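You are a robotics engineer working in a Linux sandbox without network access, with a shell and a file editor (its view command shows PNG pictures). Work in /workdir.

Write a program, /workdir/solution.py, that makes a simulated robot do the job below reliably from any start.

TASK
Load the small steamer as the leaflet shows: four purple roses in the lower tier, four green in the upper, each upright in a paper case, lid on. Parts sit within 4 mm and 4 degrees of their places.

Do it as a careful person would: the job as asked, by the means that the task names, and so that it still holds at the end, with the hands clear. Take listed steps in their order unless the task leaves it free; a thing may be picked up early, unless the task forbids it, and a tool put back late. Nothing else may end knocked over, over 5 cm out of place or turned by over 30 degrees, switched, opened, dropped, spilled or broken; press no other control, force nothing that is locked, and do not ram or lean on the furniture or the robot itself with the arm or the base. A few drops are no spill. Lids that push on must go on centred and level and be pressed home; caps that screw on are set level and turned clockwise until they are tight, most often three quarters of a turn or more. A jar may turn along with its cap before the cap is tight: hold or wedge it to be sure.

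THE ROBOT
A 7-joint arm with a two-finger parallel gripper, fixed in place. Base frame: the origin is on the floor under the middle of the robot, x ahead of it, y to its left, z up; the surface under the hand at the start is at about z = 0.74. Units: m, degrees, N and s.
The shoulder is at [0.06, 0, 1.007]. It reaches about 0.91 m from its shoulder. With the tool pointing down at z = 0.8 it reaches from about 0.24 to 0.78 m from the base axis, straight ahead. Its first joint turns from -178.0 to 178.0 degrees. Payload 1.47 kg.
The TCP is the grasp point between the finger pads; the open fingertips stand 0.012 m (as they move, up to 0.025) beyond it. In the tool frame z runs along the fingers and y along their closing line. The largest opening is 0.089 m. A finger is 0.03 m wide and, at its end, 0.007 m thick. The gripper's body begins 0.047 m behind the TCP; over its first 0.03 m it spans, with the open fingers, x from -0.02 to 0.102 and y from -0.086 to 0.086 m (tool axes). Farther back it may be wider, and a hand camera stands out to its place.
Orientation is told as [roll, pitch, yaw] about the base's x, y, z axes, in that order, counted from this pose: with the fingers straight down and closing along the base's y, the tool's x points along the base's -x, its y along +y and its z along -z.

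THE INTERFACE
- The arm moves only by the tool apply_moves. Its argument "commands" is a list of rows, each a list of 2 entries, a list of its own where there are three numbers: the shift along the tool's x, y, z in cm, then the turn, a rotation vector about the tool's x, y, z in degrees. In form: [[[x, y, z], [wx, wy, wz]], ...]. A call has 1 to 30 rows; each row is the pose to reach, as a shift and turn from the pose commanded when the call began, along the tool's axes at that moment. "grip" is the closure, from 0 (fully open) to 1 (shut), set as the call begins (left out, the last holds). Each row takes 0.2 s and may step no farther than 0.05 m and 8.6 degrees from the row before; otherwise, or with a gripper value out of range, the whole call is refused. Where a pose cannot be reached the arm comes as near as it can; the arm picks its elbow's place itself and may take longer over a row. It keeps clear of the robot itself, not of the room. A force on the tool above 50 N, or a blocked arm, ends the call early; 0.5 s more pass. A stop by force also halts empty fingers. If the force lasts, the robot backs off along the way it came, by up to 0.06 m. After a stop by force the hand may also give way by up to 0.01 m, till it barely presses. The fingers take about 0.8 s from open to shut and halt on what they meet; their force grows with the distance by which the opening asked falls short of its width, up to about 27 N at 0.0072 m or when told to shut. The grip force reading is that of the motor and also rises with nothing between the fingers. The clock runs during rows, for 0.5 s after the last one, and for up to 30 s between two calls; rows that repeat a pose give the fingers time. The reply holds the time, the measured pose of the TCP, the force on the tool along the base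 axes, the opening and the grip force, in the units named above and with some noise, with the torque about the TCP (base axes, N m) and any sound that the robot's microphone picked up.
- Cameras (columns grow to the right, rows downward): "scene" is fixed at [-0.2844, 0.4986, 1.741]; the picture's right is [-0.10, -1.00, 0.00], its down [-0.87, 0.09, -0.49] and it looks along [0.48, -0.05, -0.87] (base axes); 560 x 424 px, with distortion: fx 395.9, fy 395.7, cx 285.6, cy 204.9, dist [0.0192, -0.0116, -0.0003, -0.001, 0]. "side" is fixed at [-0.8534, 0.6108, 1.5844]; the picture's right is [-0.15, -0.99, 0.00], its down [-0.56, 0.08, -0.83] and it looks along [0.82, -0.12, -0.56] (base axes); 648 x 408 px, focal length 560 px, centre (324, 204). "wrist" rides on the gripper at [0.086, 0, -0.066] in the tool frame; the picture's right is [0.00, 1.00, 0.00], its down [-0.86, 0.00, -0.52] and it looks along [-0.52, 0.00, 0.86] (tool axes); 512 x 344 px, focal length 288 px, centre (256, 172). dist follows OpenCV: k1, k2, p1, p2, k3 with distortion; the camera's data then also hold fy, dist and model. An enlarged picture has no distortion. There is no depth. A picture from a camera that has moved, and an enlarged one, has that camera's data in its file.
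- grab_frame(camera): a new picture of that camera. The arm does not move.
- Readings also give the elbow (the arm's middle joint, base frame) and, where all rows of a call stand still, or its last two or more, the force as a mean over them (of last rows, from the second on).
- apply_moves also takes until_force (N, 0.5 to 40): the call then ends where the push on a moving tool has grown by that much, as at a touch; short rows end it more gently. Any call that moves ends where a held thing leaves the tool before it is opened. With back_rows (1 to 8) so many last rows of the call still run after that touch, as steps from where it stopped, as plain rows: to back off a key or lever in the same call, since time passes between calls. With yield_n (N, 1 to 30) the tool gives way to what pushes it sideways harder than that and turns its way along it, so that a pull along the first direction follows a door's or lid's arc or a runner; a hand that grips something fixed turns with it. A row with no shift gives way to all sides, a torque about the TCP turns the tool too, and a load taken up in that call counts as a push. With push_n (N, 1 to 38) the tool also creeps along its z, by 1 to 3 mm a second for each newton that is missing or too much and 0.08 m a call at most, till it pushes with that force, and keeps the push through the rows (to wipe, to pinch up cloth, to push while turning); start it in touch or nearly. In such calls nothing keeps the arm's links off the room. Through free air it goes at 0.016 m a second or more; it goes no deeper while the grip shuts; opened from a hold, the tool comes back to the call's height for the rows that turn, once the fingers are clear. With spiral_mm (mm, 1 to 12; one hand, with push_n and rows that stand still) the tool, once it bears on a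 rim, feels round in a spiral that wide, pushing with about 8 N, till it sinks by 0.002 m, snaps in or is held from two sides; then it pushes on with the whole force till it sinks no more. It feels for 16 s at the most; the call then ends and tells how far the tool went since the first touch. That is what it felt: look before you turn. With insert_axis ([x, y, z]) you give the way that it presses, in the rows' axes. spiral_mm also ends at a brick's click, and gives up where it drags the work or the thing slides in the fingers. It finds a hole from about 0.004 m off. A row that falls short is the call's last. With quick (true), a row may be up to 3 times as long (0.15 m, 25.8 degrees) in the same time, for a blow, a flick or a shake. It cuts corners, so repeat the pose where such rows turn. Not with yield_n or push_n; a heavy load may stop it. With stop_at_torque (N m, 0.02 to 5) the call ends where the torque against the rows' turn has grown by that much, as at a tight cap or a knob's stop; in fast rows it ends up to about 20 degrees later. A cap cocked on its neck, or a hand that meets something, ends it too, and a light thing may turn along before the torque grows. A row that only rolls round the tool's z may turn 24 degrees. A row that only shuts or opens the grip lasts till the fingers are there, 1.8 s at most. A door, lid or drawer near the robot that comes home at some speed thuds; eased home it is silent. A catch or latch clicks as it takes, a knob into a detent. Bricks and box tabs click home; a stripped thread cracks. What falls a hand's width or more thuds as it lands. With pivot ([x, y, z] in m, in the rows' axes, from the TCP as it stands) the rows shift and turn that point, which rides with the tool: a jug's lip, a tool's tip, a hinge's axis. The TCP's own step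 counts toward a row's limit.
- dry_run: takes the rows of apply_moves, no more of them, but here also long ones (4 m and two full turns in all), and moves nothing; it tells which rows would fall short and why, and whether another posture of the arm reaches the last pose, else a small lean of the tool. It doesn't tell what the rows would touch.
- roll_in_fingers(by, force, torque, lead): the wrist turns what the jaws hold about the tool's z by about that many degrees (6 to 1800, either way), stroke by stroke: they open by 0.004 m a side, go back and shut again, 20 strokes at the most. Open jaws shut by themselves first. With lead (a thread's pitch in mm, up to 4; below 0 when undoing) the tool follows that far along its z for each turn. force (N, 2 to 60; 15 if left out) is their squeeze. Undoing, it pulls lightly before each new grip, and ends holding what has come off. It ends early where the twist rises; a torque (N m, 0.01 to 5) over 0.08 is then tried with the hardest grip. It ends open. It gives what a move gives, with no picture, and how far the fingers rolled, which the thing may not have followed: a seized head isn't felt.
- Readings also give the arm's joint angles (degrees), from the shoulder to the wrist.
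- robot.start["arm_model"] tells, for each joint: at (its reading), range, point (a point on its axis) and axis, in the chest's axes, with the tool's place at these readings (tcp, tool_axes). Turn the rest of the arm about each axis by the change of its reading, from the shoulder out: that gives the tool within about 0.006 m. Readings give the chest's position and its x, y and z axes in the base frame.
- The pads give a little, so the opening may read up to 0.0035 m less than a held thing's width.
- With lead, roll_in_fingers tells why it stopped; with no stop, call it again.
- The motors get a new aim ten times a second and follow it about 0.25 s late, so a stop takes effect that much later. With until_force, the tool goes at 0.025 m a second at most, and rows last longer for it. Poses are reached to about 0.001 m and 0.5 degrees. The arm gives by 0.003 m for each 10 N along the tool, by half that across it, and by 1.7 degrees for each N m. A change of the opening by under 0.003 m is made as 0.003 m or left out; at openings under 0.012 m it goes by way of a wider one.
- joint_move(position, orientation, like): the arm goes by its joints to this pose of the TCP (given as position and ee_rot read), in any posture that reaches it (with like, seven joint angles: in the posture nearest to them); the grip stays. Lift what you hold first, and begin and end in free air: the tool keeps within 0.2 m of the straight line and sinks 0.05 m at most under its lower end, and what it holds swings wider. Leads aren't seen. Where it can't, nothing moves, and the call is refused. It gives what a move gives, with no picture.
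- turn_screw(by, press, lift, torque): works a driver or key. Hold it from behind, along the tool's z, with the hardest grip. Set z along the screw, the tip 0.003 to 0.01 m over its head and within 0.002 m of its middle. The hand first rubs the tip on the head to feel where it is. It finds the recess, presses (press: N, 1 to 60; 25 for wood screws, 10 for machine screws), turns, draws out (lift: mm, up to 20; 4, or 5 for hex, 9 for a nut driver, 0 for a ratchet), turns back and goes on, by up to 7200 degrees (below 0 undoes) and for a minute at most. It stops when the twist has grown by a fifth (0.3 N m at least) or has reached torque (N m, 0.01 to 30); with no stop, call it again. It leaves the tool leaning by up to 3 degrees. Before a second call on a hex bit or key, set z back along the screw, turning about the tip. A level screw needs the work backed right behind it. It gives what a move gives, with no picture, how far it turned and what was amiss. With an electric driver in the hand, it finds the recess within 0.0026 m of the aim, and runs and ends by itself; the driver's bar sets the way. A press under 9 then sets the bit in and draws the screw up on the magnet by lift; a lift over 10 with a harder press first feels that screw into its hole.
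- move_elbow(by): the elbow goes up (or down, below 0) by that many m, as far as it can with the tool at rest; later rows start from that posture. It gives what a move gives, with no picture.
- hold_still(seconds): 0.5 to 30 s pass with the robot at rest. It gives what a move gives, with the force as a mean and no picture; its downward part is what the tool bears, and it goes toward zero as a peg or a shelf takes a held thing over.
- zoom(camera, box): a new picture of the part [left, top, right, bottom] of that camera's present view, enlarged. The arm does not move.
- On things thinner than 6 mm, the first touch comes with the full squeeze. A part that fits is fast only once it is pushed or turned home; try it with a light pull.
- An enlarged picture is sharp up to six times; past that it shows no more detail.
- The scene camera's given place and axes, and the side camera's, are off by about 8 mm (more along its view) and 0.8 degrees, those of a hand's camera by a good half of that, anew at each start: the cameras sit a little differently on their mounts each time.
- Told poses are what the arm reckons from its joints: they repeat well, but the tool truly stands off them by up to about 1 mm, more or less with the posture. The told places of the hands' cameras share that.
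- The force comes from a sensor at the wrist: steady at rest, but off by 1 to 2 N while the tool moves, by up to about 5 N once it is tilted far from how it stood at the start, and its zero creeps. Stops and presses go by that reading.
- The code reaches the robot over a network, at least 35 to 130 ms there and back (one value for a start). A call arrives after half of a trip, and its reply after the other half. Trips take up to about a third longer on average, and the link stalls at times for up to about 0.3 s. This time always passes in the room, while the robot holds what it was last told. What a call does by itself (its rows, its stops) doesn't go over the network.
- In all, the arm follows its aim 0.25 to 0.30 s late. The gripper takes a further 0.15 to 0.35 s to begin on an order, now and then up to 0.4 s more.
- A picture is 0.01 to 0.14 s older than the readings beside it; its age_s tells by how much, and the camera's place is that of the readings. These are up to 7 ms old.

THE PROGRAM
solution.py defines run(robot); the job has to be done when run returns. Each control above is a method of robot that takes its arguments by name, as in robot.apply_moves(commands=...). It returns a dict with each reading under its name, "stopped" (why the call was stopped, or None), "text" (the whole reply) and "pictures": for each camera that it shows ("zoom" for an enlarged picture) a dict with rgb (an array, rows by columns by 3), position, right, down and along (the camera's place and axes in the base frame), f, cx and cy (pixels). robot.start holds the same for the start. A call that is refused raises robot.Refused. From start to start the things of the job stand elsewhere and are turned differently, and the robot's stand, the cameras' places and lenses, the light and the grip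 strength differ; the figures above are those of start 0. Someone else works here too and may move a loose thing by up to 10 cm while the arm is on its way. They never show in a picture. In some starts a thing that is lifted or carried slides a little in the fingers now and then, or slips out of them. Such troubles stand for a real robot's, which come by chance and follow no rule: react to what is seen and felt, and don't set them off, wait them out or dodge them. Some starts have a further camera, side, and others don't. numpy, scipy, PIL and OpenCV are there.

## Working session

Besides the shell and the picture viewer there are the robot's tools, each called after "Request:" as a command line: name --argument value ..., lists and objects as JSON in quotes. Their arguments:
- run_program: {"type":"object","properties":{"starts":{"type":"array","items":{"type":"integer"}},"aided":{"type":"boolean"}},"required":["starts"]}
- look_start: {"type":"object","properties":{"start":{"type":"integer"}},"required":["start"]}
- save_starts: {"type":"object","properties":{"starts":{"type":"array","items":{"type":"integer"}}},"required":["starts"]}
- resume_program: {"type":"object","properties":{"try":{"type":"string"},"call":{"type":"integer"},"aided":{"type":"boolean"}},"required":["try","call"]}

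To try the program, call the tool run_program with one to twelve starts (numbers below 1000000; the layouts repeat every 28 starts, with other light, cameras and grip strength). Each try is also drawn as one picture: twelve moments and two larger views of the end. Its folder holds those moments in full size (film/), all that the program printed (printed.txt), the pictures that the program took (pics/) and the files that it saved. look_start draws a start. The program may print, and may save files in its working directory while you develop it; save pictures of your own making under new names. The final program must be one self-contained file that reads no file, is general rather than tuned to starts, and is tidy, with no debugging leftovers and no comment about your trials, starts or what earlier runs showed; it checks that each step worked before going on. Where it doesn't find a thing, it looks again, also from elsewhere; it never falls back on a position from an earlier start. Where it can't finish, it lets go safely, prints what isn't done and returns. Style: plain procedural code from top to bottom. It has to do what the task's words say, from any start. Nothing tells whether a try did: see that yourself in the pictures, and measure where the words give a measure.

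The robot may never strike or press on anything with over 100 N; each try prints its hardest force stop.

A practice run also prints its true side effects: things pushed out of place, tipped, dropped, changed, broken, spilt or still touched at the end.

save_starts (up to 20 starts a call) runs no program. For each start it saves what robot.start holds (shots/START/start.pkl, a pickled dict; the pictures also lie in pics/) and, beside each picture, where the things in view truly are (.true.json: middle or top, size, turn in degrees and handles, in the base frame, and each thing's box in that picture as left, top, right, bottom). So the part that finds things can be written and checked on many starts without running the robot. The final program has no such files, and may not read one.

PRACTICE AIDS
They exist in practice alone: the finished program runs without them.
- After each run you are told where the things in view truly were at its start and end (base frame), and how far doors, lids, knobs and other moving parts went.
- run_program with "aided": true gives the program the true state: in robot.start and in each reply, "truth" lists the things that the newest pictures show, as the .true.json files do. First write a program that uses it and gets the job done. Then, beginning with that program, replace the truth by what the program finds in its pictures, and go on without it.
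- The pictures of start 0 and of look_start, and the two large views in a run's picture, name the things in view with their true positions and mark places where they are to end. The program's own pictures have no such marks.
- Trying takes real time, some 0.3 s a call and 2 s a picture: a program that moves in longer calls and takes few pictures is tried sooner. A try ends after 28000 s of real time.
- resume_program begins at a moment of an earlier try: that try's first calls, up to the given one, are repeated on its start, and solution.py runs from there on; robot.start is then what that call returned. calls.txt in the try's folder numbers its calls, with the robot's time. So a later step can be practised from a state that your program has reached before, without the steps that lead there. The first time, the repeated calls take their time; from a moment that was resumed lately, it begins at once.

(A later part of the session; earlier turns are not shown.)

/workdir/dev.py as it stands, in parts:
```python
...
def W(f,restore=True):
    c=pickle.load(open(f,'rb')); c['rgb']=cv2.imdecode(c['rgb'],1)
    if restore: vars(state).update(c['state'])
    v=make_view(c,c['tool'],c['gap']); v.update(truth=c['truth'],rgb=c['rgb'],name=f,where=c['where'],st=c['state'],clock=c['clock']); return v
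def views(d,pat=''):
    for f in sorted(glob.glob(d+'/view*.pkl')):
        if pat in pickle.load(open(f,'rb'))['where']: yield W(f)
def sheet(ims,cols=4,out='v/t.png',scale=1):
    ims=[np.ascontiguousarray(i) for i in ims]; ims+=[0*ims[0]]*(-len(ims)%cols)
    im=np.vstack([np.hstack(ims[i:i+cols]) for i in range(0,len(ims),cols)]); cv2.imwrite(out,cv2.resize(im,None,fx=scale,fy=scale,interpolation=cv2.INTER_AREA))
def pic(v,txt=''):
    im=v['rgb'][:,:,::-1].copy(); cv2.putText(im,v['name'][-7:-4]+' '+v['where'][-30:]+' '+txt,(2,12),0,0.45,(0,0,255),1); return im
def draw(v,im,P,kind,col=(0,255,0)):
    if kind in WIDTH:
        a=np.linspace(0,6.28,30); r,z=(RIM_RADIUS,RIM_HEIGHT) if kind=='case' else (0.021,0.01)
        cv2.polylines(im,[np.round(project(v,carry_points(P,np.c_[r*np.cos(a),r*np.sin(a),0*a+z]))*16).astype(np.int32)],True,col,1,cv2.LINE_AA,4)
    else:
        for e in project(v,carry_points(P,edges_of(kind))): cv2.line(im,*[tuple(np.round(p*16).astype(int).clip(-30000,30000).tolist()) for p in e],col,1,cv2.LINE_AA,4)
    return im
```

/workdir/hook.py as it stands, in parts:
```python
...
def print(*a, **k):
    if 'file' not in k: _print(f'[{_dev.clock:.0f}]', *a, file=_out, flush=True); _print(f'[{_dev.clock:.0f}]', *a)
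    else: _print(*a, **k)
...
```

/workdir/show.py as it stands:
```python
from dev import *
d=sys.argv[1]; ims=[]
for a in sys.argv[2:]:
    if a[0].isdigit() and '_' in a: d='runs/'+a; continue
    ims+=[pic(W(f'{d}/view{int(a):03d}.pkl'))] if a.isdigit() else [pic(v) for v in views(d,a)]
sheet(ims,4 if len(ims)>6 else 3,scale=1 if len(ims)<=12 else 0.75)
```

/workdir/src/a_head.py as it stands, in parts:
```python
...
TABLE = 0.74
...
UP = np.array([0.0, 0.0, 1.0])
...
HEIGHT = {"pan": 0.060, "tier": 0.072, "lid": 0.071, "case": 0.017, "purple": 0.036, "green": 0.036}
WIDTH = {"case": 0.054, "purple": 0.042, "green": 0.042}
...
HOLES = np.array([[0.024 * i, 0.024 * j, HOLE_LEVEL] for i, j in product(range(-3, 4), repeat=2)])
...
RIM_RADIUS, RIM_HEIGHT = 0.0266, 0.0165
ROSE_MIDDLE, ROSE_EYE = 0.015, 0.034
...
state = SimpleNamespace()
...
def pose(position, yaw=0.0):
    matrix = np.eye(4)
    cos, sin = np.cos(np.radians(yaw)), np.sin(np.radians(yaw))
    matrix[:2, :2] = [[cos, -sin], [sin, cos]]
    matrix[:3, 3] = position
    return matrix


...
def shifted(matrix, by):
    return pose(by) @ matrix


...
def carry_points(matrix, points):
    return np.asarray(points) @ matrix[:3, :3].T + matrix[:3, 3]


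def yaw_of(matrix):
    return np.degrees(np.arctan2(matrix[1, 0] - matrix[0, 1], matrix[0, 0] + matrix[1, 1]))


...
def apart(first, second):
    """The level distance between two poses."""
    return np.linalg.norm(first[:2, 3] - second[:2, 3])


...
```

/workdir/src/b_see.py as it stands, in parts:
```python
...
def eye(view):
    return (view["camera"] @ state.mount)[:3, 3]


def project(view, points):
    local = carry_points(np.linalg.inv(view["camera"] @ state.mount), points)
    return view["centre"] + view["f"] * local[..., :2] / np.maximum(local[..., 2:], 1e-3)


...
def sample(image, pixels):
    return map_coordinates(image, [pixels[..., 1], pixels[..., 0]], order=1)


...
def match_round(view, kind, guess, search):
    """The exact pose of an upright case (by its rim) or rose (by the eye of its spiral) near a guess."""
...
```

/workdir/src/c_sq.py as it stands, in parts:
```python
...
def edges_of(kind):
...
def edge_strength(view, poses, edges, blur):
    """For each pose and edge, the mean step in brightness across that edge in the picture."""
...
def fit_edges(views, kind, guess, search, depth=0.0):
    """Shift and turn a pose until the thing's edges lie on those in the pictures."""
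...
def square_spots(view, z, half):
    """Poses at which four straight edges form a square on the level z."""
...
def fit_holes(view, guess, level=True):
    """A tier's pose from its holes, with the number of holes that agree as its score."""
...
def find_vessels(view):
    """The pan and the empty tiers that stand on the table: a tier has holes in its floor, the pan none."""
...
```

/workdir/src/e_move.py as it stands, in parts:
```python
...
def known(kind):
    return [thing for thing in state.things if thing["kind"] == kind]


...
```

```bash
cd /workdir && grep VIEW runs/022_start13/log.txt | sed -n '7,33p;166,178p' | tr '\n' ';'; grep -B12 -A3 "893\] RELEASE" runs/022_start8/log.txt | cut -c1-200; grep -B1 -E "^inside p0.65|c0.43" runs/022_start13/log.txt | cut -c1-60
```

```text
[27] VIEW 6 calibrate/look_at;[32] VIEW 7 search;[37] VIEW 8 search;[43] VIEW 9 search;[48] VIEW 10 search;[56] VIEW 11 search;[63] VIEW 12 search;[69] VIEW 13 search;[75] VIEW 14 search;[82] VIEW 15 search;[87] VIEW 16 search;[92] VIEW 17 search;[98] VIEW 18 search;[103] VIEW 19 search;[108] VIEW 20 search;[113] VIEW 21 search;[119] VIEW 22 search;[128] VIEW 23 search;[137] VIEW 24 search;[142] VIEW 25 search;[146] VIEW 26 stack_tier/locate/search;[150] VIEW 27 stack_tier/locate/search;[155] VIEW 28 stack_tier/locate/search;[160] VIEW 29 stack_tier/locate/search;[165] VIEW 30 stack_tier/measure/look_at;[169] VIEW 31 stack_tier/measure/look_at;[177] VIEW 32 stack_tier/measure/look_at;[1053] VIEW 165 fill/bring/take_round/check_hold;[1062] VIEW 166 fill/bring/set_round;[1068] VIEW 167 fill/bring/set_round/release;[1070] VIEW 168 fill/bring/set_round/release;[1074] VIEW 169 fill/inspect/inspect/look_at;[1075] VIEW 170 put_lid/inspect/inspect/look_at;[1078] VIEW 171 put_lid/measure/look_at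;[1084] VIEW 172 put_lid/measure/look_at;[1088] VIEW 173 put_lid/locate/search;[1090] VIEW 174 put_lid/inspect/inspect/look_at;[1093] VIEW 175 put_lid/measure/look_at;[1099] VIEW 176 put_lid/measure/look_at;[1102] VIEW 177 put_lid/locate/search;[874] VIEW 134 fill/bring/take_round/move/check_hold
[876] fill/bring/take_round/move 6 p [ 2. -0.] [629. 802.] err [ 0.4  0.1 -0.3] 0.1 gap 0.0381 0.9 F [-1.5, 0.2, -0.3] q [ 10  42 -10  85   8  54  -5]  
[876] VIEW 135 fill/bring/take_round/check_hold
[880] fill/bring/set_round/travel/rise/move 15 p [ 2. -0.] [629. 979.] err [-0.2  0.  -0.4] 0.0 gap 0.0381 1.6 F [-1.6, 0.0, -0.6] q [  9  33 -11  70   6  78  -3]  
[885] fill/bring/set_round/travel/move 25 p [49. -0.] [678. 981.] err [0.5 0.1 1.2] 0.4 gap 0.0381 0.8 F [-1.4, 0.0, -0.3] q [47 50  5 41 -4 89  2]  
[885] VIEW 136 fill/bring/set_round
[887] fill/bring/set_round/settle/move 6 p [49.  0.] [665. 962.] err [ 0.1 -0.5  0.3] 0.5 gap 0.0381 0.7 F [-1.6, 0.1, -0.1] q [46 43  6 57 -4 80  2]  
[890] fill/bring/set_round/lower/move 9 p [49. -0.] [665. 910.] err [-0.2  0.1 -0.1] 0.4 gap 0.0381 1.0 F [-1.6, 0.1, 0.4] q [46 44  6 64 -4 73  2]  
[892] fill/bring/set_round/lower/move 3 p [49.  0.] [665. 907.] err [-0.1  0.2  0. ] 0.4 gap 0.0381 1.5 F [-1.3, 0.3, 1.6] q [46 43  6 65 -4 72  2]  
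[892] VIEW 137 fill/bring/set_round/release
[893] fill/bring/set_round/release/set_gap 1 p [49.  0.] [665. 906.] err [-0.1 -0.4 -0.4] 0.2 gap 0.048 0.1 F [-1.6, 0.3, 0.3] q [46 43  6 65 -4 72  2]  
[893] VIEW 138 fill/bring/set_round/release
[893] RELEASE green model [-0.9 -0.4  9.3] before 0.46 [-1.4 -1.6] after 0.31 [-6.1 -6.5]
[895] fill/bring/set_round/release/rise/move 7 p [49.  0.] [665. 970.] err [ 0.1  0.7 -0.3] 0.0 gap 0.048 0.0 F [-1.4, 0.0, 0.1] q [46 43  6 54 -4 82  2]  
[897] fill/inspect/inspect/look_at/travel/move 8 p [46.  0.] [675. 984.] err [ 0.2 -1.   0.3] 0.3 gap 0.0884 0.0 F [-1.8, 0.5, 1.1] q [ 43  20   3 100  -2  29   1]  
[897] VIEW 139 fill/inspect/inspect/look_at
[474] VIEW 75 fill/inspect/inspect/look_at
inside p0.65 [ 0.4 -0.7] | c0.77 [-1.5  1. ] | c0.68 [1.8 0.
--
[564] VIEW 87 fill/inspect/inspect/look_at
inside c0.43 [7.1 3.5] p0.66 [ 0.6 -0.4] | c0.68 [-1.7  0.9]
```

```bash
cd /workdir && python show.py runs/022_start3 18 022_start13 171 172 173 75 87 7 8 022_start8 136 137 138 139
```

```text
(no output)
```

View /workdir/v/t.png

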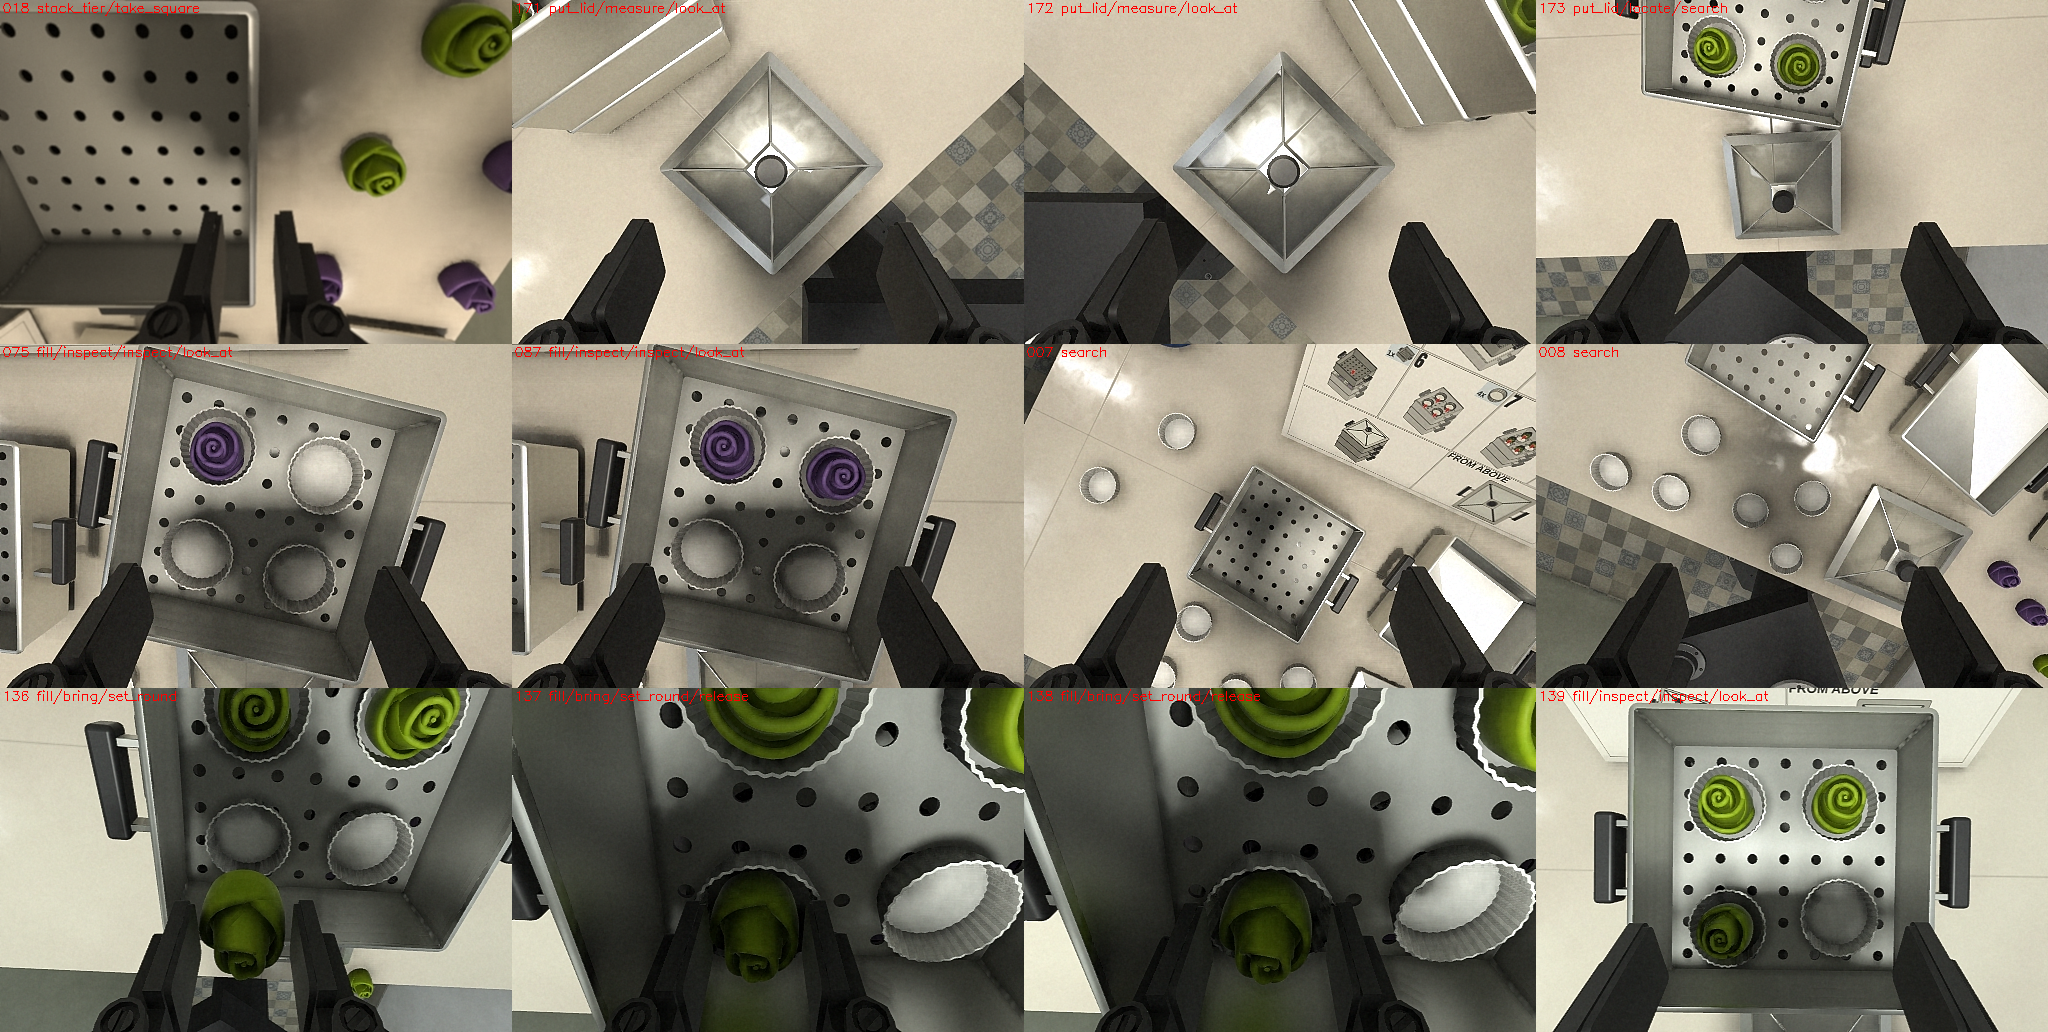

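```bash
cd /workdir && sed -i 's/^RIM_RADIUS, RIM_HEIGHT = .*/RIM_RADIUS, RIM_HEIGHT = 0.0267, 0.0145/; s/^ROSE_MIDDLE, ROSE_EYE = .*/ROSE_MIDDLE, ROSE_EYE = 0.015, 0.0335/; s/^NESTING = .*/NESTING = 0.0105/' src/a_head.py && cat > t8.py <<'E'
from dev import *
for d in sys.argv[1:]:
  print(d)
  for v in views(d):
    if not state.held or state.held['kind'] not in WIDTH or not (v['where'].endswith('set_round') or v['where'].endswith('take_round/check_hold')): continue
    k=state.held['kind']; P=v['tool']@state.held['grasp']; r=match_round(v,k,P,0.012)
    e=eye(v)-P[:3,3]-UP*(RIM_HEIGHT if k=='case' else ROSE_EYE); a=np.append(e[:2]/np.linalg.norm(e[:2]),0); B=np.array([a,np.cross(UP,a),UP])
    c=P[:3,3]+UP*HEIGHT[k]/2; tr=[t for t in v['truth'] if np.linalg.norm(np.array(t['centre'])-c)<0.015]
    if tr: print(v['name'][-7:-4],v['where'][-9:],k[0],f"slope {np.linalg.norm(e[:2])/e[2]:.2f} sc {r['score']:.2f}",(B@(r['pose']-P)[:3,3]*1000).round(1)[:2],'T',(B@(np.array(tr[0]['centre'])-c)*1000).round(1),tr[0]['tilt'])
E
python t8.py runs/022_start8 runs/022_start13 | head -70
```

```text
runs/022_start8
026 heck_hold c slope 0.31 sc 0.39 [ 0.9 -0.2] T [ 0.1  0.2 -0.1] 0
027 set_round c slope 0.30 sc 0.48 [0.2 0. ] T [-0.4 -0.1  0.9] 0
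032 heck_hold c slope 0.52 sc 0.39 [-0.1 -0.4] T [-0.5 -0.1  0.3] 1
033 set_round c slope 0.52 sc 0.58 [ 0.1 -0.4] T [-0.4 -0.3 -0.1] 1
044 heck_hold c slope 0.76 sc 0.40 [-0.3 -0.4] T [-0.3 -0.5 -0.1] 0
045 set_round c slope 0.83 sc 0.35 [-1.3 -0.6] T [-0.3  0.  -0. ] 3
050 heck_hold p slope 0.62 sc 0.59 [ 0.5 -0.7] T [ 0.  -0.5 -1. ] 0
051 set_round p slope 0.62 sc 0.55 [ 0.1 -0.4] T [-0.2  0.6 -0.6] 0
056 heck_hold p slope 0.61 sc 0.60 [ 1.  -0.5] T [-0.  -0.1 -1. ] 0
057 set_round p slope 0.61 sc 0.59 [ 1.3 -0.3] T [-0.   0.5 -1.5] 1
062 heck_hold p slope 1.18 sc 0.43 [ 1.9 -0.6] T [ 0.5  0.1 -0.3] 0
063 set_round p slope 1.17 sc 0.47 [ 1.7 -0.8] T [ 0.9 -0.6 -0.4] 1
068 heck_hold p slope 1.54 sc 0.39 [11.7  1. ] T [-0.4  0.  -0.1] 0
069 set_round p slope 1.51 sc 0.38 [-1.8  1.4] T [-0.4 -0.3 -0.1] 0
085 heck_hold c slope 0.52 sc 0.44 [-0.5 -0.4] T [-1.3  0.  -0.4] 0
090 heck_hold c slope 0.52 sc 0.52 [ 0.  -0.5] T [-0.9  0.2 -0.7] 0
091 set_round c slope 0.51 sc 0.53 [ 0.4 -0.3] T [-0.4  0.3 -0.1] 1
096 heck_hold c slope 0.52 sc 0.52 [ 0.4 -0.8] T [-0.6 -0.6 -0.7] 0
097 set_round c slope 0.51 sc 0.57 [ 0.3 -0.2] T [-0.3 -0.1 -1. ] 0
102 heck_hold c slope 0.93 sc 0.31 [ 0.3 -0.2] T [-0.4 -0.2  0. ] 0
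103 set_round c slope 1.03 sc 0.48 [-0.9 -0.2] T [-1.   0.9 -0.5] 4
112 heck_hold c slope 0.92 sc 0.38 [-0.4 -0.8] T [ 0.   0.6 -0.2] 0
113 set_round c slope 1.04 sc 0.33 [0.5 0. ] T [ 0.  -0.2 -0.5] 4
128 heck_hold g slope 0.62 sc 0.46 [-1.   0.8] T [-0.9 -0.2 -1.1] 0
129 set_round g slope 0.61 sc 0.47 [-0.8 -0.9] T [-1.  -0.6 -0.7] 1
runs/022_start13
049 heck_hold c slope 0.25 sc 0.58 [-0.1  0.3] T [-2.1 -0.5  0.2] 0
050 set_round c slope 0.25 sc 0.57 [-0.3  0.5] T [-1.6 -0.7  0.6] 0
055 heck_hold c slope 0.55 sc 0.50 [-0.5  0.2] T [-1.5 -0.2 -0.6] 0
056 set_round c slope 0.54 sc 0.52 [-0.7  0.3] T [-2. -0. -1.] 1
061 heck_hold c slope 0.46 sc 0.48 [-0.8  0.5] T [-2.  -0.2 -0. ] 0
062 set_round c slope 0.46 sc 0.56 [-0.8  0.2] T [-1.9 -0.4 -0.6] 0
071 heck_hold p slope 0.85 sc 0.56 [0.6 0.7] T [-0.7  0.2 -0.6] 0
072 set_round p slope 0.84 sc 0.46 [1.2 0.6] T [-1.6 -0.2 -1.6] 1
077 heck_hold c slope 0.54 sc 0.41 [-0.6  0. ] T [-1.3 -0.1 -0.6] 0
078 set_round c slope 0.55 sc 0.56 [-0.6  0.4] T [-2.8  0.2  0.4] 1
083 heck_hold p slope 0.85 sc 0.52 [0.  0.6] T [-1.6 -0.6  0. ] 0
084 set_round p slope 0.84 sc 0.51 [-0.2  0.7] T [-0.9  0.1 -0.1] 0
096 heck_hold p slope 1.00 sc 0.55 [ 0.2 -0.8] T [-2.2 -0.4 -1.2] 0
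097 set_round p slope 0.98 sc 0.54 [-0.1 -0.9] T [-2.8 -0.4 -0.8] 0
102 heck_hold p slope 1.35 sc 0.48 [ 0.8 -0.2] T [-0.4 -0.3 -0.9] 0
103 set_round p slope 1.32 sc 0.46 [ 0.7 -0.9] T [-1.  -0.3 -0.2] 0
115 heck_hold c slope 0.54 sc 0.44 [-0.4  0. ] T [-1.2  0.7 -0.4] 0
116 set_round c slope 0.54 sc 0.57 [0.1 0.3] T [-1.7 -0.1 -0.1] 0
125 heck_hold c slope 0.46 sc 0.56 [-1.5 -0.1] T [-2.9  0.2  0.6] 0
126 set_round c slope 0.45 sc 0.54 [-1.6  0.6] T [-3.1 -0.   0.3] 0
131 heck_hold c slope 0.54 sc 0.49 [-0.5  0.7] T [-1.  -0.1 -0.2] 0
132 set_round c slope 0.54 sc 0.51 [-0.8  0.3] T [-1.9  0.7  0.3] 0
137 heck_hold c slope 0.46 sc 0.46 [-0.7  0.3] T [-1.7 -0.6 -0.8] 0
138 set_round c slope 0.45 sc 0.52 [-0.8 -0.3] T [-1.8 -0.1 -1. ] 0
143 heck_hold g slope 0.84 sc 0.50 [ 1.  -0.9] T [ 0.   0.  -0.4] 0
144 set_round g slope 0.84 sc 0.53 [ 1. -1.] T [-0.5 -0.4 -0.5] 0
159 heck_hold g slope 1.04 sc 0.50 [0.3 0.7] T [-0.8 -0.2  0.1] 0
160 set_round g slope 1.04 sc 0.50 [0.9 0.1] T [-1.   0.1  0.6] 0
```

```bash
cd /workdir && grep -B9 -A12 "557\] Setback" runs/022_start8/log.txt | cut -c1-210; for d in 022_start8 022_start13 021_start22; do grep -E "take_round/(grasp/set_gap|move )" runs/$d/log.txt | sed 's/.*gap \([0-9.]* [0-9.]*\) F.*/\1/' | tr '\n' '|'; echo; done; grep -h "left the tool" runs/022*/log.txt | cut -c1-150
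```

```text
[543] fill/bring/take_round/grasp/settle/move 2 p [90. 55.] [566. 815.] err [-0.6 -0.2  0.3] 0.6 gap 0.068 0.1 F [-1.6, 0.9, -0.4] q [ 64  26  24 116  13  31 -71]  
[546] fill/bring/take_round/grasp/lower/move 6 p [90. 54.] [566. 773.] err [ 0.1  0.1 -0.7] 0.3 gap 0.068 0.0 F [-1.5, 1.0, -0.4] q [ 64  32  24 116  12  25 -72]  
[547] fill/bring/take_round/grasp/lower/move 2 p [90. 54.] [566. 771.] err [0.1 0.1 0.6] 0.3 gap 0.068 0.1 F [-1.6, 1.0, -0.4] q [ 64  32  24 116  12  25 -72]  
[549] fill/bring/take_round/grasp/set_gap 1 p [90. 55.] [567. 771.] err [0.  0.1 0.5] 0.5 gap 0.0543 7.5 F [-1.6, 0.9, -0.2] q [ 63  32  24 116  12  25 -73]  
[551] fill/bring/take_round/move 7 p [90. 55.] [567. 801.] err [ 0.2  0.  -0.2] 0.0 gap 0.0543 7.6 F [-1.6, 1.1, -0.6] q [ 62  28  25 116  13  29 -72]  
[551] VIEW 85 fill/bring/take_round/check_hold
[554] fill/bring/set_round/travel/rise/move 15 p [90. 55.] [567. 977.] err [-1.1  0.1 -0.5] 0.0 gap 0.0543 7.8 F [-1.6, 1.0, -0.3] q [ 61  12  25 106  15  54 -68]  
[557] fill/bring/set_round/travel/move 25 p [71. 49.] [650. 978.] err [-290.1   53.7    0.2] 29.6 gap 0.0508 0.0 F [-2.1, 1.3, -0.2] q [ 54  27  17  85  10  57 -57] stopped in row 12: the held thing left the to
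[557] VIEW 86 fill/bring/set_round/travel/move/check_hold
[557] Setback: the paper case is not in the hand
[560] fill/recover/look_again/look_at/travel/move 11 p [91. -0.] [563. 974.] err [-0.7 -0.3  0.5] 0.2 gap 0.0889 0.1 F [-1.6, 1.0, 0.1] q [ 72   4  20 120  -2  35   2]  
[560] VIEW 87 fill/recover/look_again/look_at
[565] fill/inspect/inspect/look_at/travel/move 20 p [46. -0.] [676. 984.] err [ 1.2 -0.1 -0.1] 0.4 gap 0.0889 0.0 F [-1.8, 0.7, 0.6] q [ 48  20  -2 100   1  29  -1]  
[565] VIEW 88 fill/inspect/inspect/look_at
inside  |  |  |  0
[570] fill/bring/take_round/travel/move 16 p [77. 42.] [615. 963.] err [-1.  -0.6  0.3] 0.1 gap 0.068 0.0 F [-1.6, 1.0, -0.2] q [ 50  20  26  99   7  49 -50]  
[572] fill/bring/take_round/travel/move 9 p [77. 43.] [616. 815.] err [ 0.5  0.5 -0.3] 0.1 gap 0.068 0.1 F [-1.7, 0.9, -0.1] q [ 53  33  22 107   6  29 -53]  
[572] VIEW 89 fill/bring/take_round
[574] fill/bring/take_round/grasp/settle/move 2 p [77. 42.] [617. 815.] err [0.2 0.4 0. ] 0.1 gap 0.068 0.0 F [-1.7, 1.1, -0.2] q [ 54  33  22 107   6  29 -53]  
[576] fill/bring/take_round/grasp/lower/move 6 p [77. 42.] [616. 773.] err [-0.6 -0.3 -0.1] 0.5 gap 0.068 0.1 F [-1.5, 0.9, -0.3] q [ 54  38  22 108   5  23 -54]  
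[577] fill/bring/take_round/grasp/lower/move 3 p [77. 43.] [616. 771.] err [ 0.7 -0.   0.5] 0.2 gap 0.068 0.1 F [-1.7, 1.0, -0.3] q [ 54  38  22 107   5  24 -54]  
[580] fill/bring/take_round/grasp/set_gap 1 p [77. 43.] [616. 771.] err [ 0.  -0.1  0. ] 0.0 gap 0.0528 3.4 F [-1.7, 1.0, -0.1] q [ 54  38  22 107   5  24 -54]  
0.0532 4.0|0.0532 3.7|0.0548 7.6|0.0548 7.4|0.0543 7.8|0.0543 7.1|0.0524 1.7|0.0524 1.8|0.0387 2.2|0.0385 1.3|0.0387 2.0|0.0385 1.2|0.0385 1.3|0.0385 1.5|0.0381 1.5|0.0381 2.1|0.0543 7.5|0.0543 7.6|0.0528 3.4|0.0528 3.4|0.0548 8.3|0.0548 8.1|0.0539 7.6|0.0539 7.3|0.0537 6.6|0.0537 7.0|0.0387 1.5|0.0387 1.6|0.0385 1.3|0.0385 1.7|0.0381 8.1|0.0385 2.0|0.0381 0.9|
0.0544 6.4|0.0544 6.5|0.054 3.7|0.054 3.8|0.0548 5.9|0.0548 6.8|0.054 4.1|0.054 4.1|0.0389 1.7|0.0389 1.6|0.0536 3.4|0.0536 3.5|0.0389 2.4|0.0389 1.1|0.0389 1.9|0.0389 1.9|0.0389 2.0|0.0384 1.4|0.0548 6.8|0.0548 6.3|0.0532 3.2|0.0532 2.8|0.054 3.6|0.054 3.8|0.0544 4.3|0.0544 4.7|0.0389 1.9|0.0389 1.2|0.0389 1.6|0.0384 1.4|0.0384 2.7|0.0384 1.1|0.0413 2.3|0.0384 2.0|
0.0533 6.6|0.0533 6.7|0.0542 8.1|0.0542 7.3|0.0536 7.4|0.0536 6.5|0.0539 7.5|0.0539 7.5|0.0387 1.8|0.0387 1.5|0.0387 2.0|0.0384 1.1|0.0384 2.8|0.0381 1.4|0.0387 2.1|0.0387 1.3|0.0536 7.0|0.0536 7.2|0.0539 6.6|0.0539 6.6|0.0521 14.9|0.0524 1.9|0.0549 7.5|0.0549 8.1|
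[1051] fill/bring/take_round/grasp/set_gap 1 p [-1. -0.] [374. 773.] err [0.2 0.  0.2] 0.0 gap 0.0413 2.3 F [-0.4, -0.2, -0.3] q [ 22   6 -23 149   5 
[557] fill/bring/set_round/travel/move 25 p [71. 49.] [650. 978.] err [-290.1   53.7    0.2] 29.6 gap 0.0508 0.0 F [-2.1, 1.3, -0.2] q [ 54  27  17  8
[874] fill/bring/take_round/move 7 p [2. 0.] [629. 785.] err [ -0.5  -0.2 -17.5] 0.1 gap 0.0385 2.0 F [-1.6, 0.2, -0.1] q [ 10  43 -10  86   8  52  -5
```

```bash
cd /workdir && python - <<'E'
from dev import *
for n in (85,86,87,88):
    v=W(f'runs/022_start8/view{n:03d}.pkl'); print(n,[(t['centre'],t['tilt']) for t in v['truth'] if 'case' in t['name']], [np.round(t['pose'][:2,3],3).tolist() for t in state.things if t['kind']=='case'])
E
python show.py runs/022_start8 85 86 87 133 134 135
```

```text
85 [([0.284, 0.457, 0.748], 0), ([0.187, 0.492, 0.748], 0), ([0.555, 0.457, 0.812], 0), ([0.558, 0.569, 0.812], 0), ([0.239, 0.361, 0.748], 0), ([0.612, 0.514, 0.812], 0), ([0.052, 0.57, 0.779], 0)] [[0.239, 0.361], [0.285, 0.456], [0.188, 0.49]]
86 [([0.284, 0.457, 0.748], 0), ([0.187, 0.492, 0.748], 0), ([0.555, 0.457, 0.812], 0), ([0.558, 0.569, 0.812], 0), ([0.239, 0.361, 0.748], 0), ([0.612, 0.514, 0.812], 0), ([0.196, 0.606, 0.748], 0)] [[0.239, 0.361], [0.285, 0.456], [0.188, 0.49]]
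87 [([0.284, 0.457, 0.748], 0), ([0.187, 0.492, 0.748], 0), ([0.555, 0.457, 0.812], 0), ([0.558, 0.569, 0.812], 0), ([0.239, 0.361, 0.748], 0), ([0.612, 0.514, 0.812], 0), ([0.196, 0.606, 0.748], 0)] [[0.239, 0.361], [0.285, 0.456], [0.188, 0.49]]
88 [([0.284, 0.457, 0.748], 0), ([0.187, 0.492, 0.748], 0), ([0.555, 0.457, 0.812], 0), ([0.558, 0.569, 0.812], 0), ([0.239, 0.361, 0.748], 0), ([0.612, 0.514, 0.812], 0), ([0.196, 0.606, 0.748], 0)] [[0.239, 0.361], [0.188, 0.49], [0.196, 0.606], [0.285, 0.458]]
```

View /workdir/v/t.png

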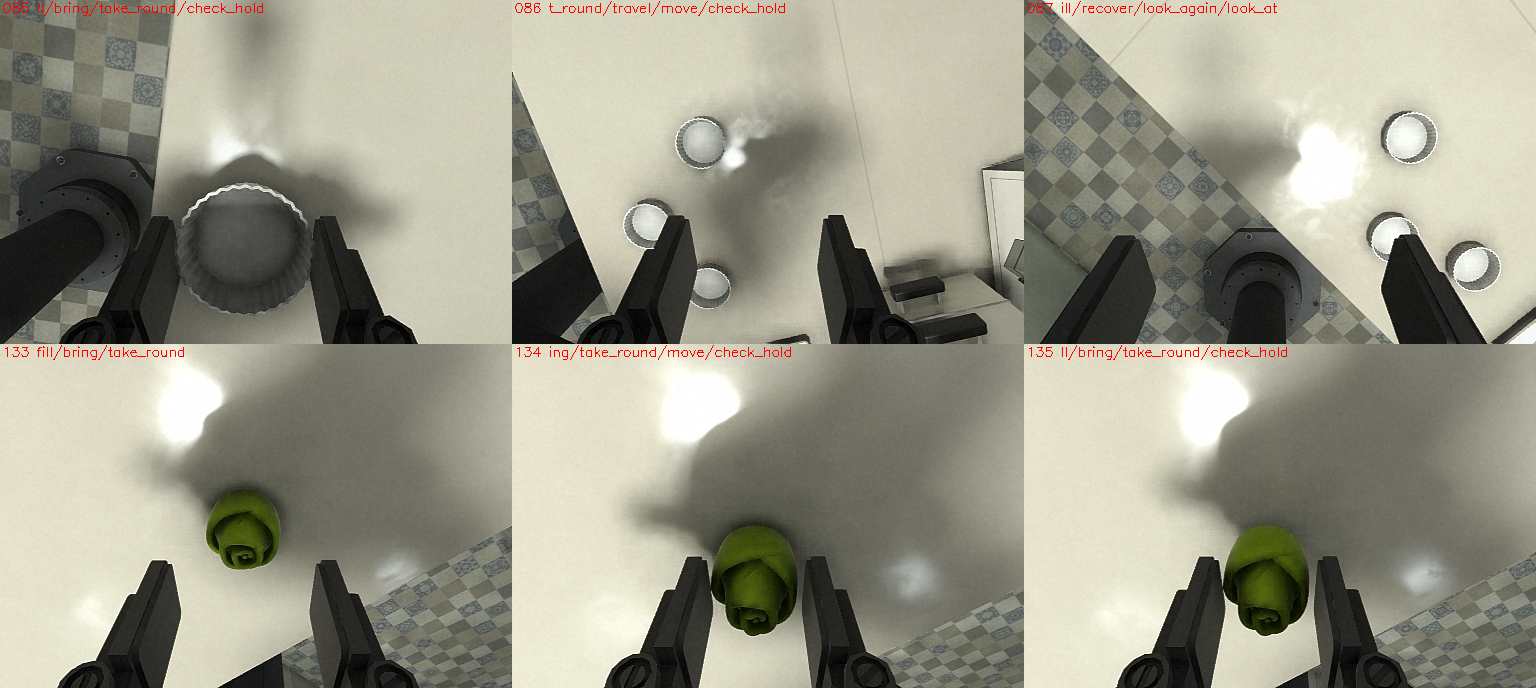

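```bash
cd /workdir && cat > t8.py <<'E'
from dev import *
ims=[]
for n in range(7,32):
    v=W(f'runs/022_start13/view{n:03d}.pkl')
    P=pose([0.475,0.418,TABLE],-57); px=project(v,P[:3,3])
    print(n,''.join(sorted(t['kind'][:2]+' ' for t in state.things)) if n in(12,16,25) else '',end=' ')
    if 0<px[0]<512 and 0<px[1]<344:
        f=fit_edges([v],'pan',P,0.006); sp=square_spots(v,TABLE+0.065,0.084)
        print(f"{f['score']:.2f}",[round(apart(s,P),3) for s in sp],'holes',fit_holes(v,f['pose'],level=False)['score'],'sight',sample(v["free"], project(v, carry_points(P, HOLES))).mean().round(2),[(t['kind'],round(t['score'],2)) for t in find_vessels(v)]); ims.append(draw(v,pic(v),f['pose'],'pan'))
sheet(ims,4)
E
python t8.py
```

```text
7  0.26 [np.float64(0.274), np.float64(0.219), np.float64(0.268), np.float64(0.293), np.float64(0.044), np.float64(0.243)] holes 0 sight 0.37 [('tier', np.float32(0.49))]
8  0.30 [np.float64(0.221), np.float64(0.192), np.float64(0.279), np.float64(0.435), np.float64(0.036), np.float64(0.226)] holes 4 sight 0.96 []
9  10  11  0.36 [np.float64(0.211), np.float64(0.218), np.float64(0.183), np.float64(0.181), np.float64(0.381), np.float64(0.285)] holes 0 sight 0.71 []
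12 ca ca ca ca ca ca ca ca gr li pu pu pu ti  13  14  15  0.35 [np.float64(0.267), np.float64(0.224), np.float64(0.284), np.float64(0.271), np.float64(0.046), np.float64(0.322)] holes 0 sight 0.33 [('tier', np.float32(0.51))]
16 ca ca ca ca ca ca ca ca gr gr gr gr li pu pu pu pu ti ti  0.12 [np.float64(0.263), np.float64(0.296), np.float64(0.226), np.float64(0.184), np.float64(0.376), np.float64(0.335)] holes 0 sight 0.37 [('tier', np.float32(0.37))]
17  0.25 [np.float64(0.297), np.float64(0.226), np.float64(0.223), np.float64(0.182), np.float64(0.406), np.float64(0.414)] holes 0 sight 0.82 []
18  0.29 [np.float64(0.218), np.float64(0.196), np.float64(0.227), np.float64(0.212), np.float64(0.255), np.float64(0.163)] holes 0 sight 0.71 []
19  0.32 [np.float64(0.271), np.float64(0.008), np.float64(0.218), np.float64(0.226), np.float64(0.238), np.float64(0.252)] holes 0 sight 0.71 [('tier', np.float32(0.45))]
20  0.10 [np.float64(0.273), np.float64(0.234), np.float64(0.293), np.float64(0.295), np.float64(0.223), np.float64(0.293)] holes 0 sight 0.17 [('tier', np.float32(0.36))]
21  22  23  0.41 [np.float64(0.262), np.float64(0.01), np.float64(0.217), np.float64(0.234), np.float64(0.17), np.float64(0.224)] holes 3 sight 0.81 [('tier', np.float32(0.44))]
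24  25 ca ca ca ca ca ca ca ca gr gr gr gr li pu pu pu pu ti ti  26  27  28  0.32 [np.float64(0.216), np.float64(0.292), np.float64(0.219), np.float64(0.049), np.float64(0.176), np.float64(0.022)] holes 0 sight 0.98 []
29  0.42 [np.float64(0.262), np.float64(0.006), np.float64(0.234), np.float64(0.222), np.float64(0.169), np.float64(0.216)] holes 0 sight 0.84 [('tier', np.float32(0.45)), ('pan', np.float32(0.42))]
30  0.44 [np.float64(0.014), np.float64(0.024), np.float64(0.069), np.float64(0.051), np.float64(0.062), np.float64(0.071)] holes 0 sight 1.0 [('pan', np.float32(0.44))]
31  0.49 [np.float64(0.004), np.float64(0.044), np.float64(0.051), np.float64(0.07), np.float64(0.032), np.float64(0.037)] holes 3 sight 1.0 [('pan', np.float32(0.49))]
```

View /workdir/v/t.png

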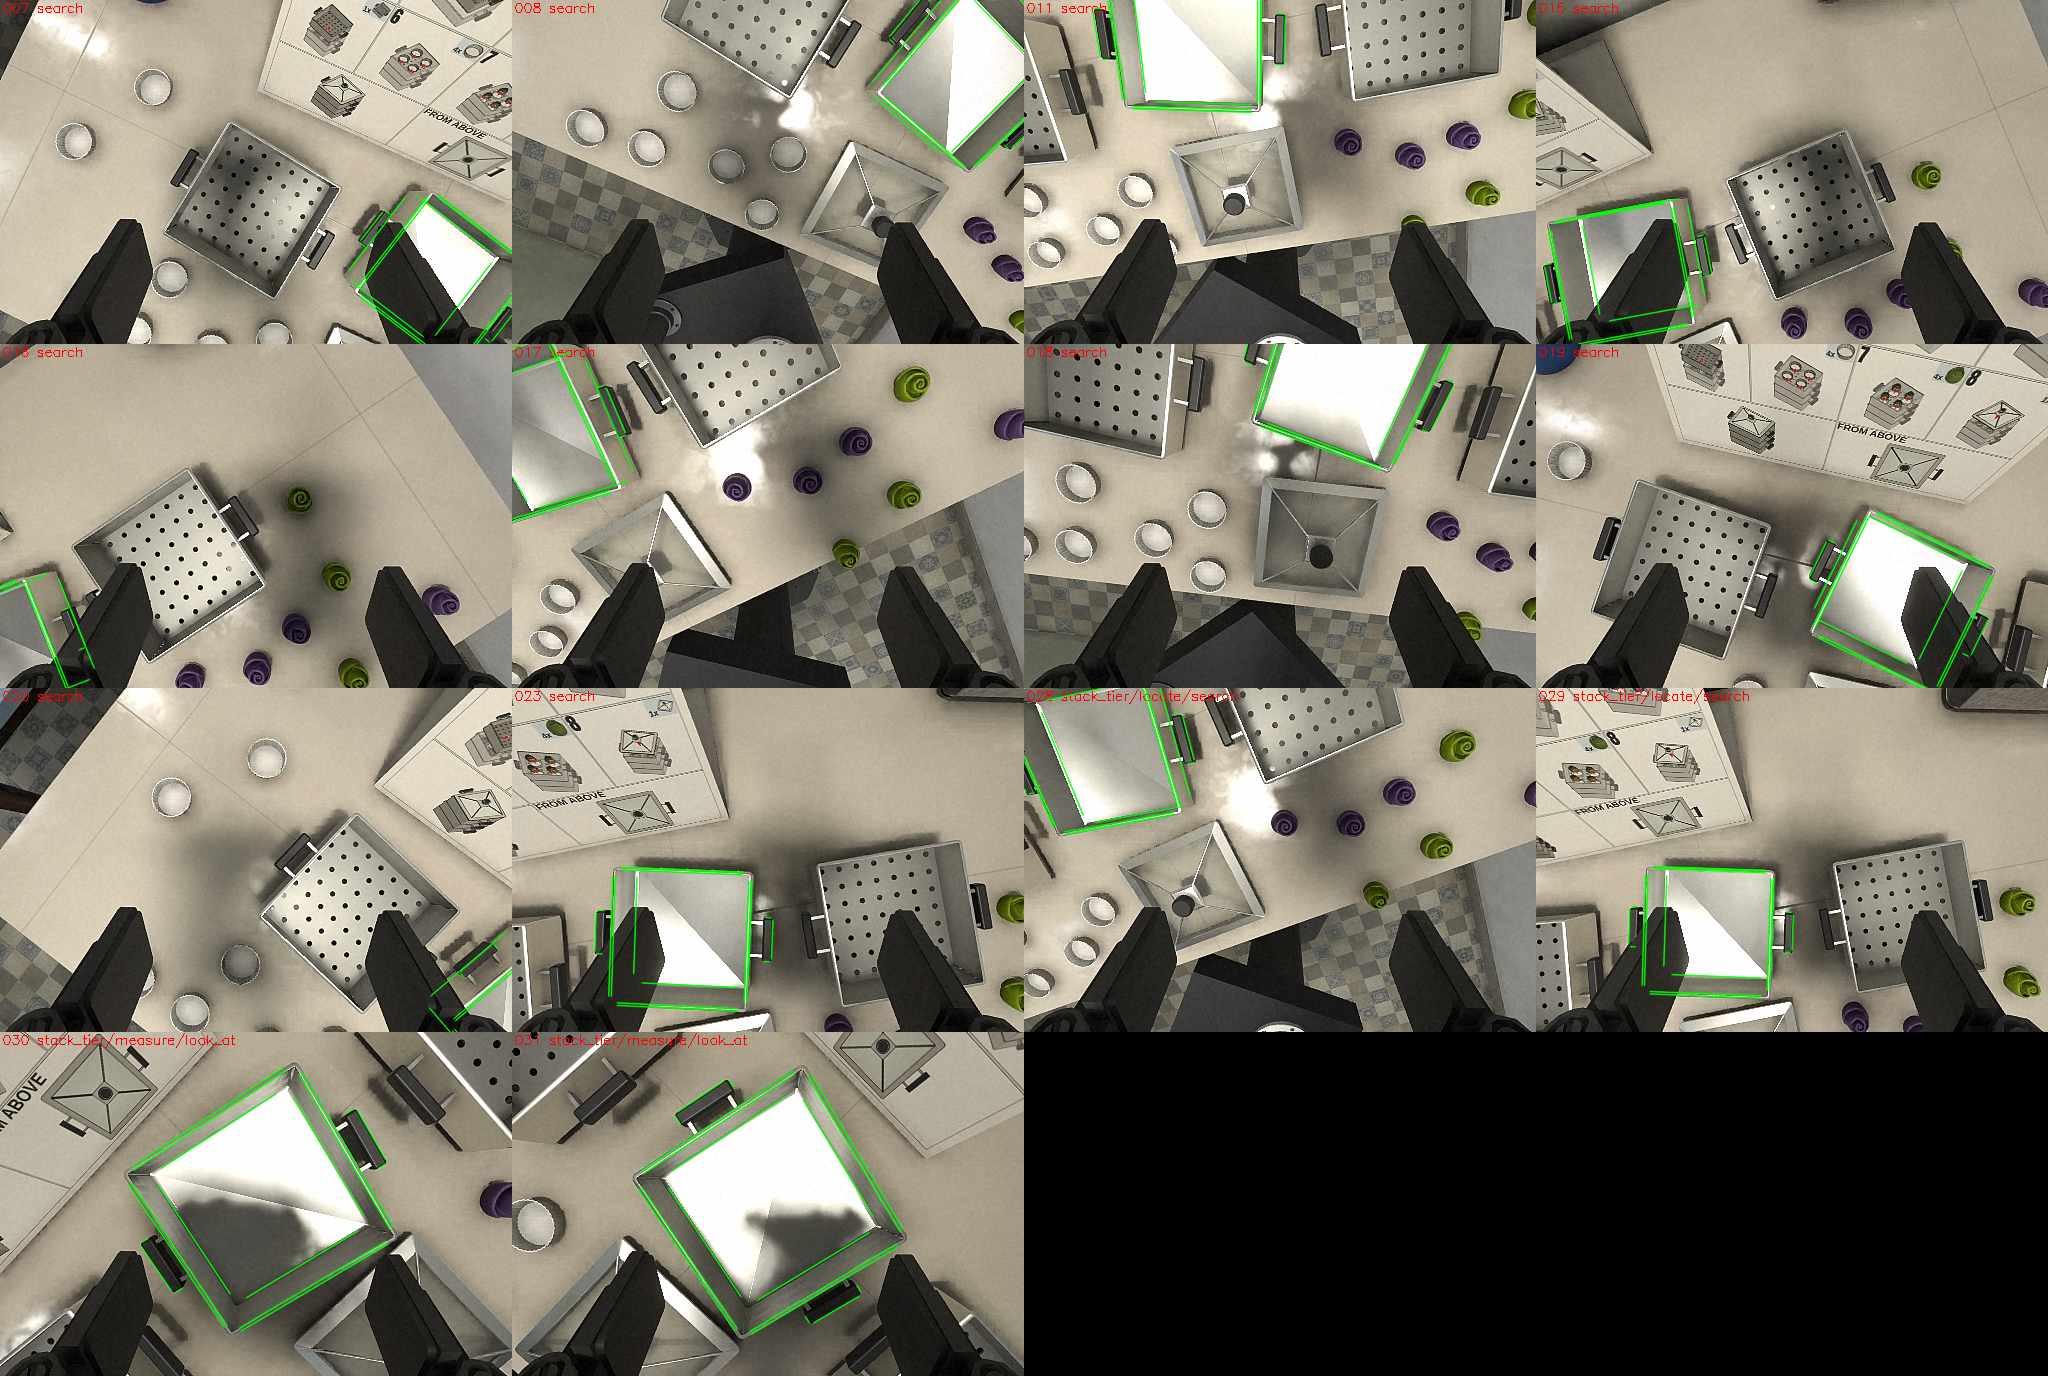

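```bash
cd /workdir && cat > t8.py <<'E'
from dev import *
vs=[W(f'runs/022_start13/view{n:03d}.pkl') for n in (171,172)]
L=known('lid')[0]['pose']; ims=[]
for dx in (0,0.008,0.02,0.04,0.07):
    f=fit_edges(vs,'lid',shifted(L,[dx,dx*0.3,0]),0.012); print(dx,f['score'],f['pose'][:2,3]*1000,yaw_of(f['pose']))
f=fit_edges(vs,'lid',L,0.012)
for v in vs: g=fit_edges([v],'lid',L,0.012); print(g['score'],g['pose'][:2,3]*1000,yaw_of(g['pose'])); ims.append(draw(v,pic(v),f['pose'],'lid'))
print([round(apart(s,L),3) for s in square_spots(vs[0],TABLE+0.0135,0.086)])
sheet(ims,2,scale=2)
for d,n in (('022_start3',18),('022_start13',34),('022_start8',21),('021_start22',17),('021_start22',60)):
    v=W(f'runs/{d}/view{n:03d}.pkl'); T=min(known('tier'),key=lambda t:apart(t['pose'],v['tool']))['pose']
    h=fit_holes(v,T); poses=[h['pose']@pose([i*0.024,j*0.024,0]) for i in(-1,0,1) for j in(-1,0,1)]
    print(d,h['score'],np.sqrt(edge_strength(v,poses,edges_of('tier'),0.8)).mean(1),[fit_holes(v,p)['score'] for p in poses])
E
python t8.py
```

```text
0 0.4046174 [323.65 260.36] 45.405
0.008 0.40451726 [323.71 260.31] 45.405
0.02 0.28774637 [333.03 269.56] 45.278999999999996
0.04 0.2524876 [342.38 260.88] 45.639
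0.07 0.13497691 [377.53 289.5 ] 35.073
0.39874357 [323.72 260.3 ] 45.405
0.41209403 [323.72 260.42] 45.350999999999985
[np.float64(0.01), np.float64(0.033), np.float64(0.109), np.float64(0.025), np.float64(0.098), np.float64(0.054)]
022_start3 36 [0.06 0.08 0.03 0.14 0.18 0.09 0.09 0.12 0.07] [30, 36, 35, 30, 36, 35, 25, 30, 29]
022_start13 41 [0.05 0.13 0.03 0.15 0.26 0.13 0.08 0.18 0.07] [32, 37, 33, 34, 41, 36, 30, 34, 30]
022_start8 41 [0.05 0.16 0.08 0.11 0.21 0.11 0.03 0.11 0.05] [31, 35, 29, 35, 41, 35, 33, 37, 32]
021_start22 34 [0.06 0.12 0.07 0.16 0.2  0.12 0.05 0.08 0.04] [24, 28, 29, 28, 34, 35, 29, 35, 35]
021_start22 37 [0.04 0.11 0.03 0.11 0.22 0.1  0.07 0.18 0.07] [29, 32, 31, 33, 37, 34, 31, 33, 29]
```

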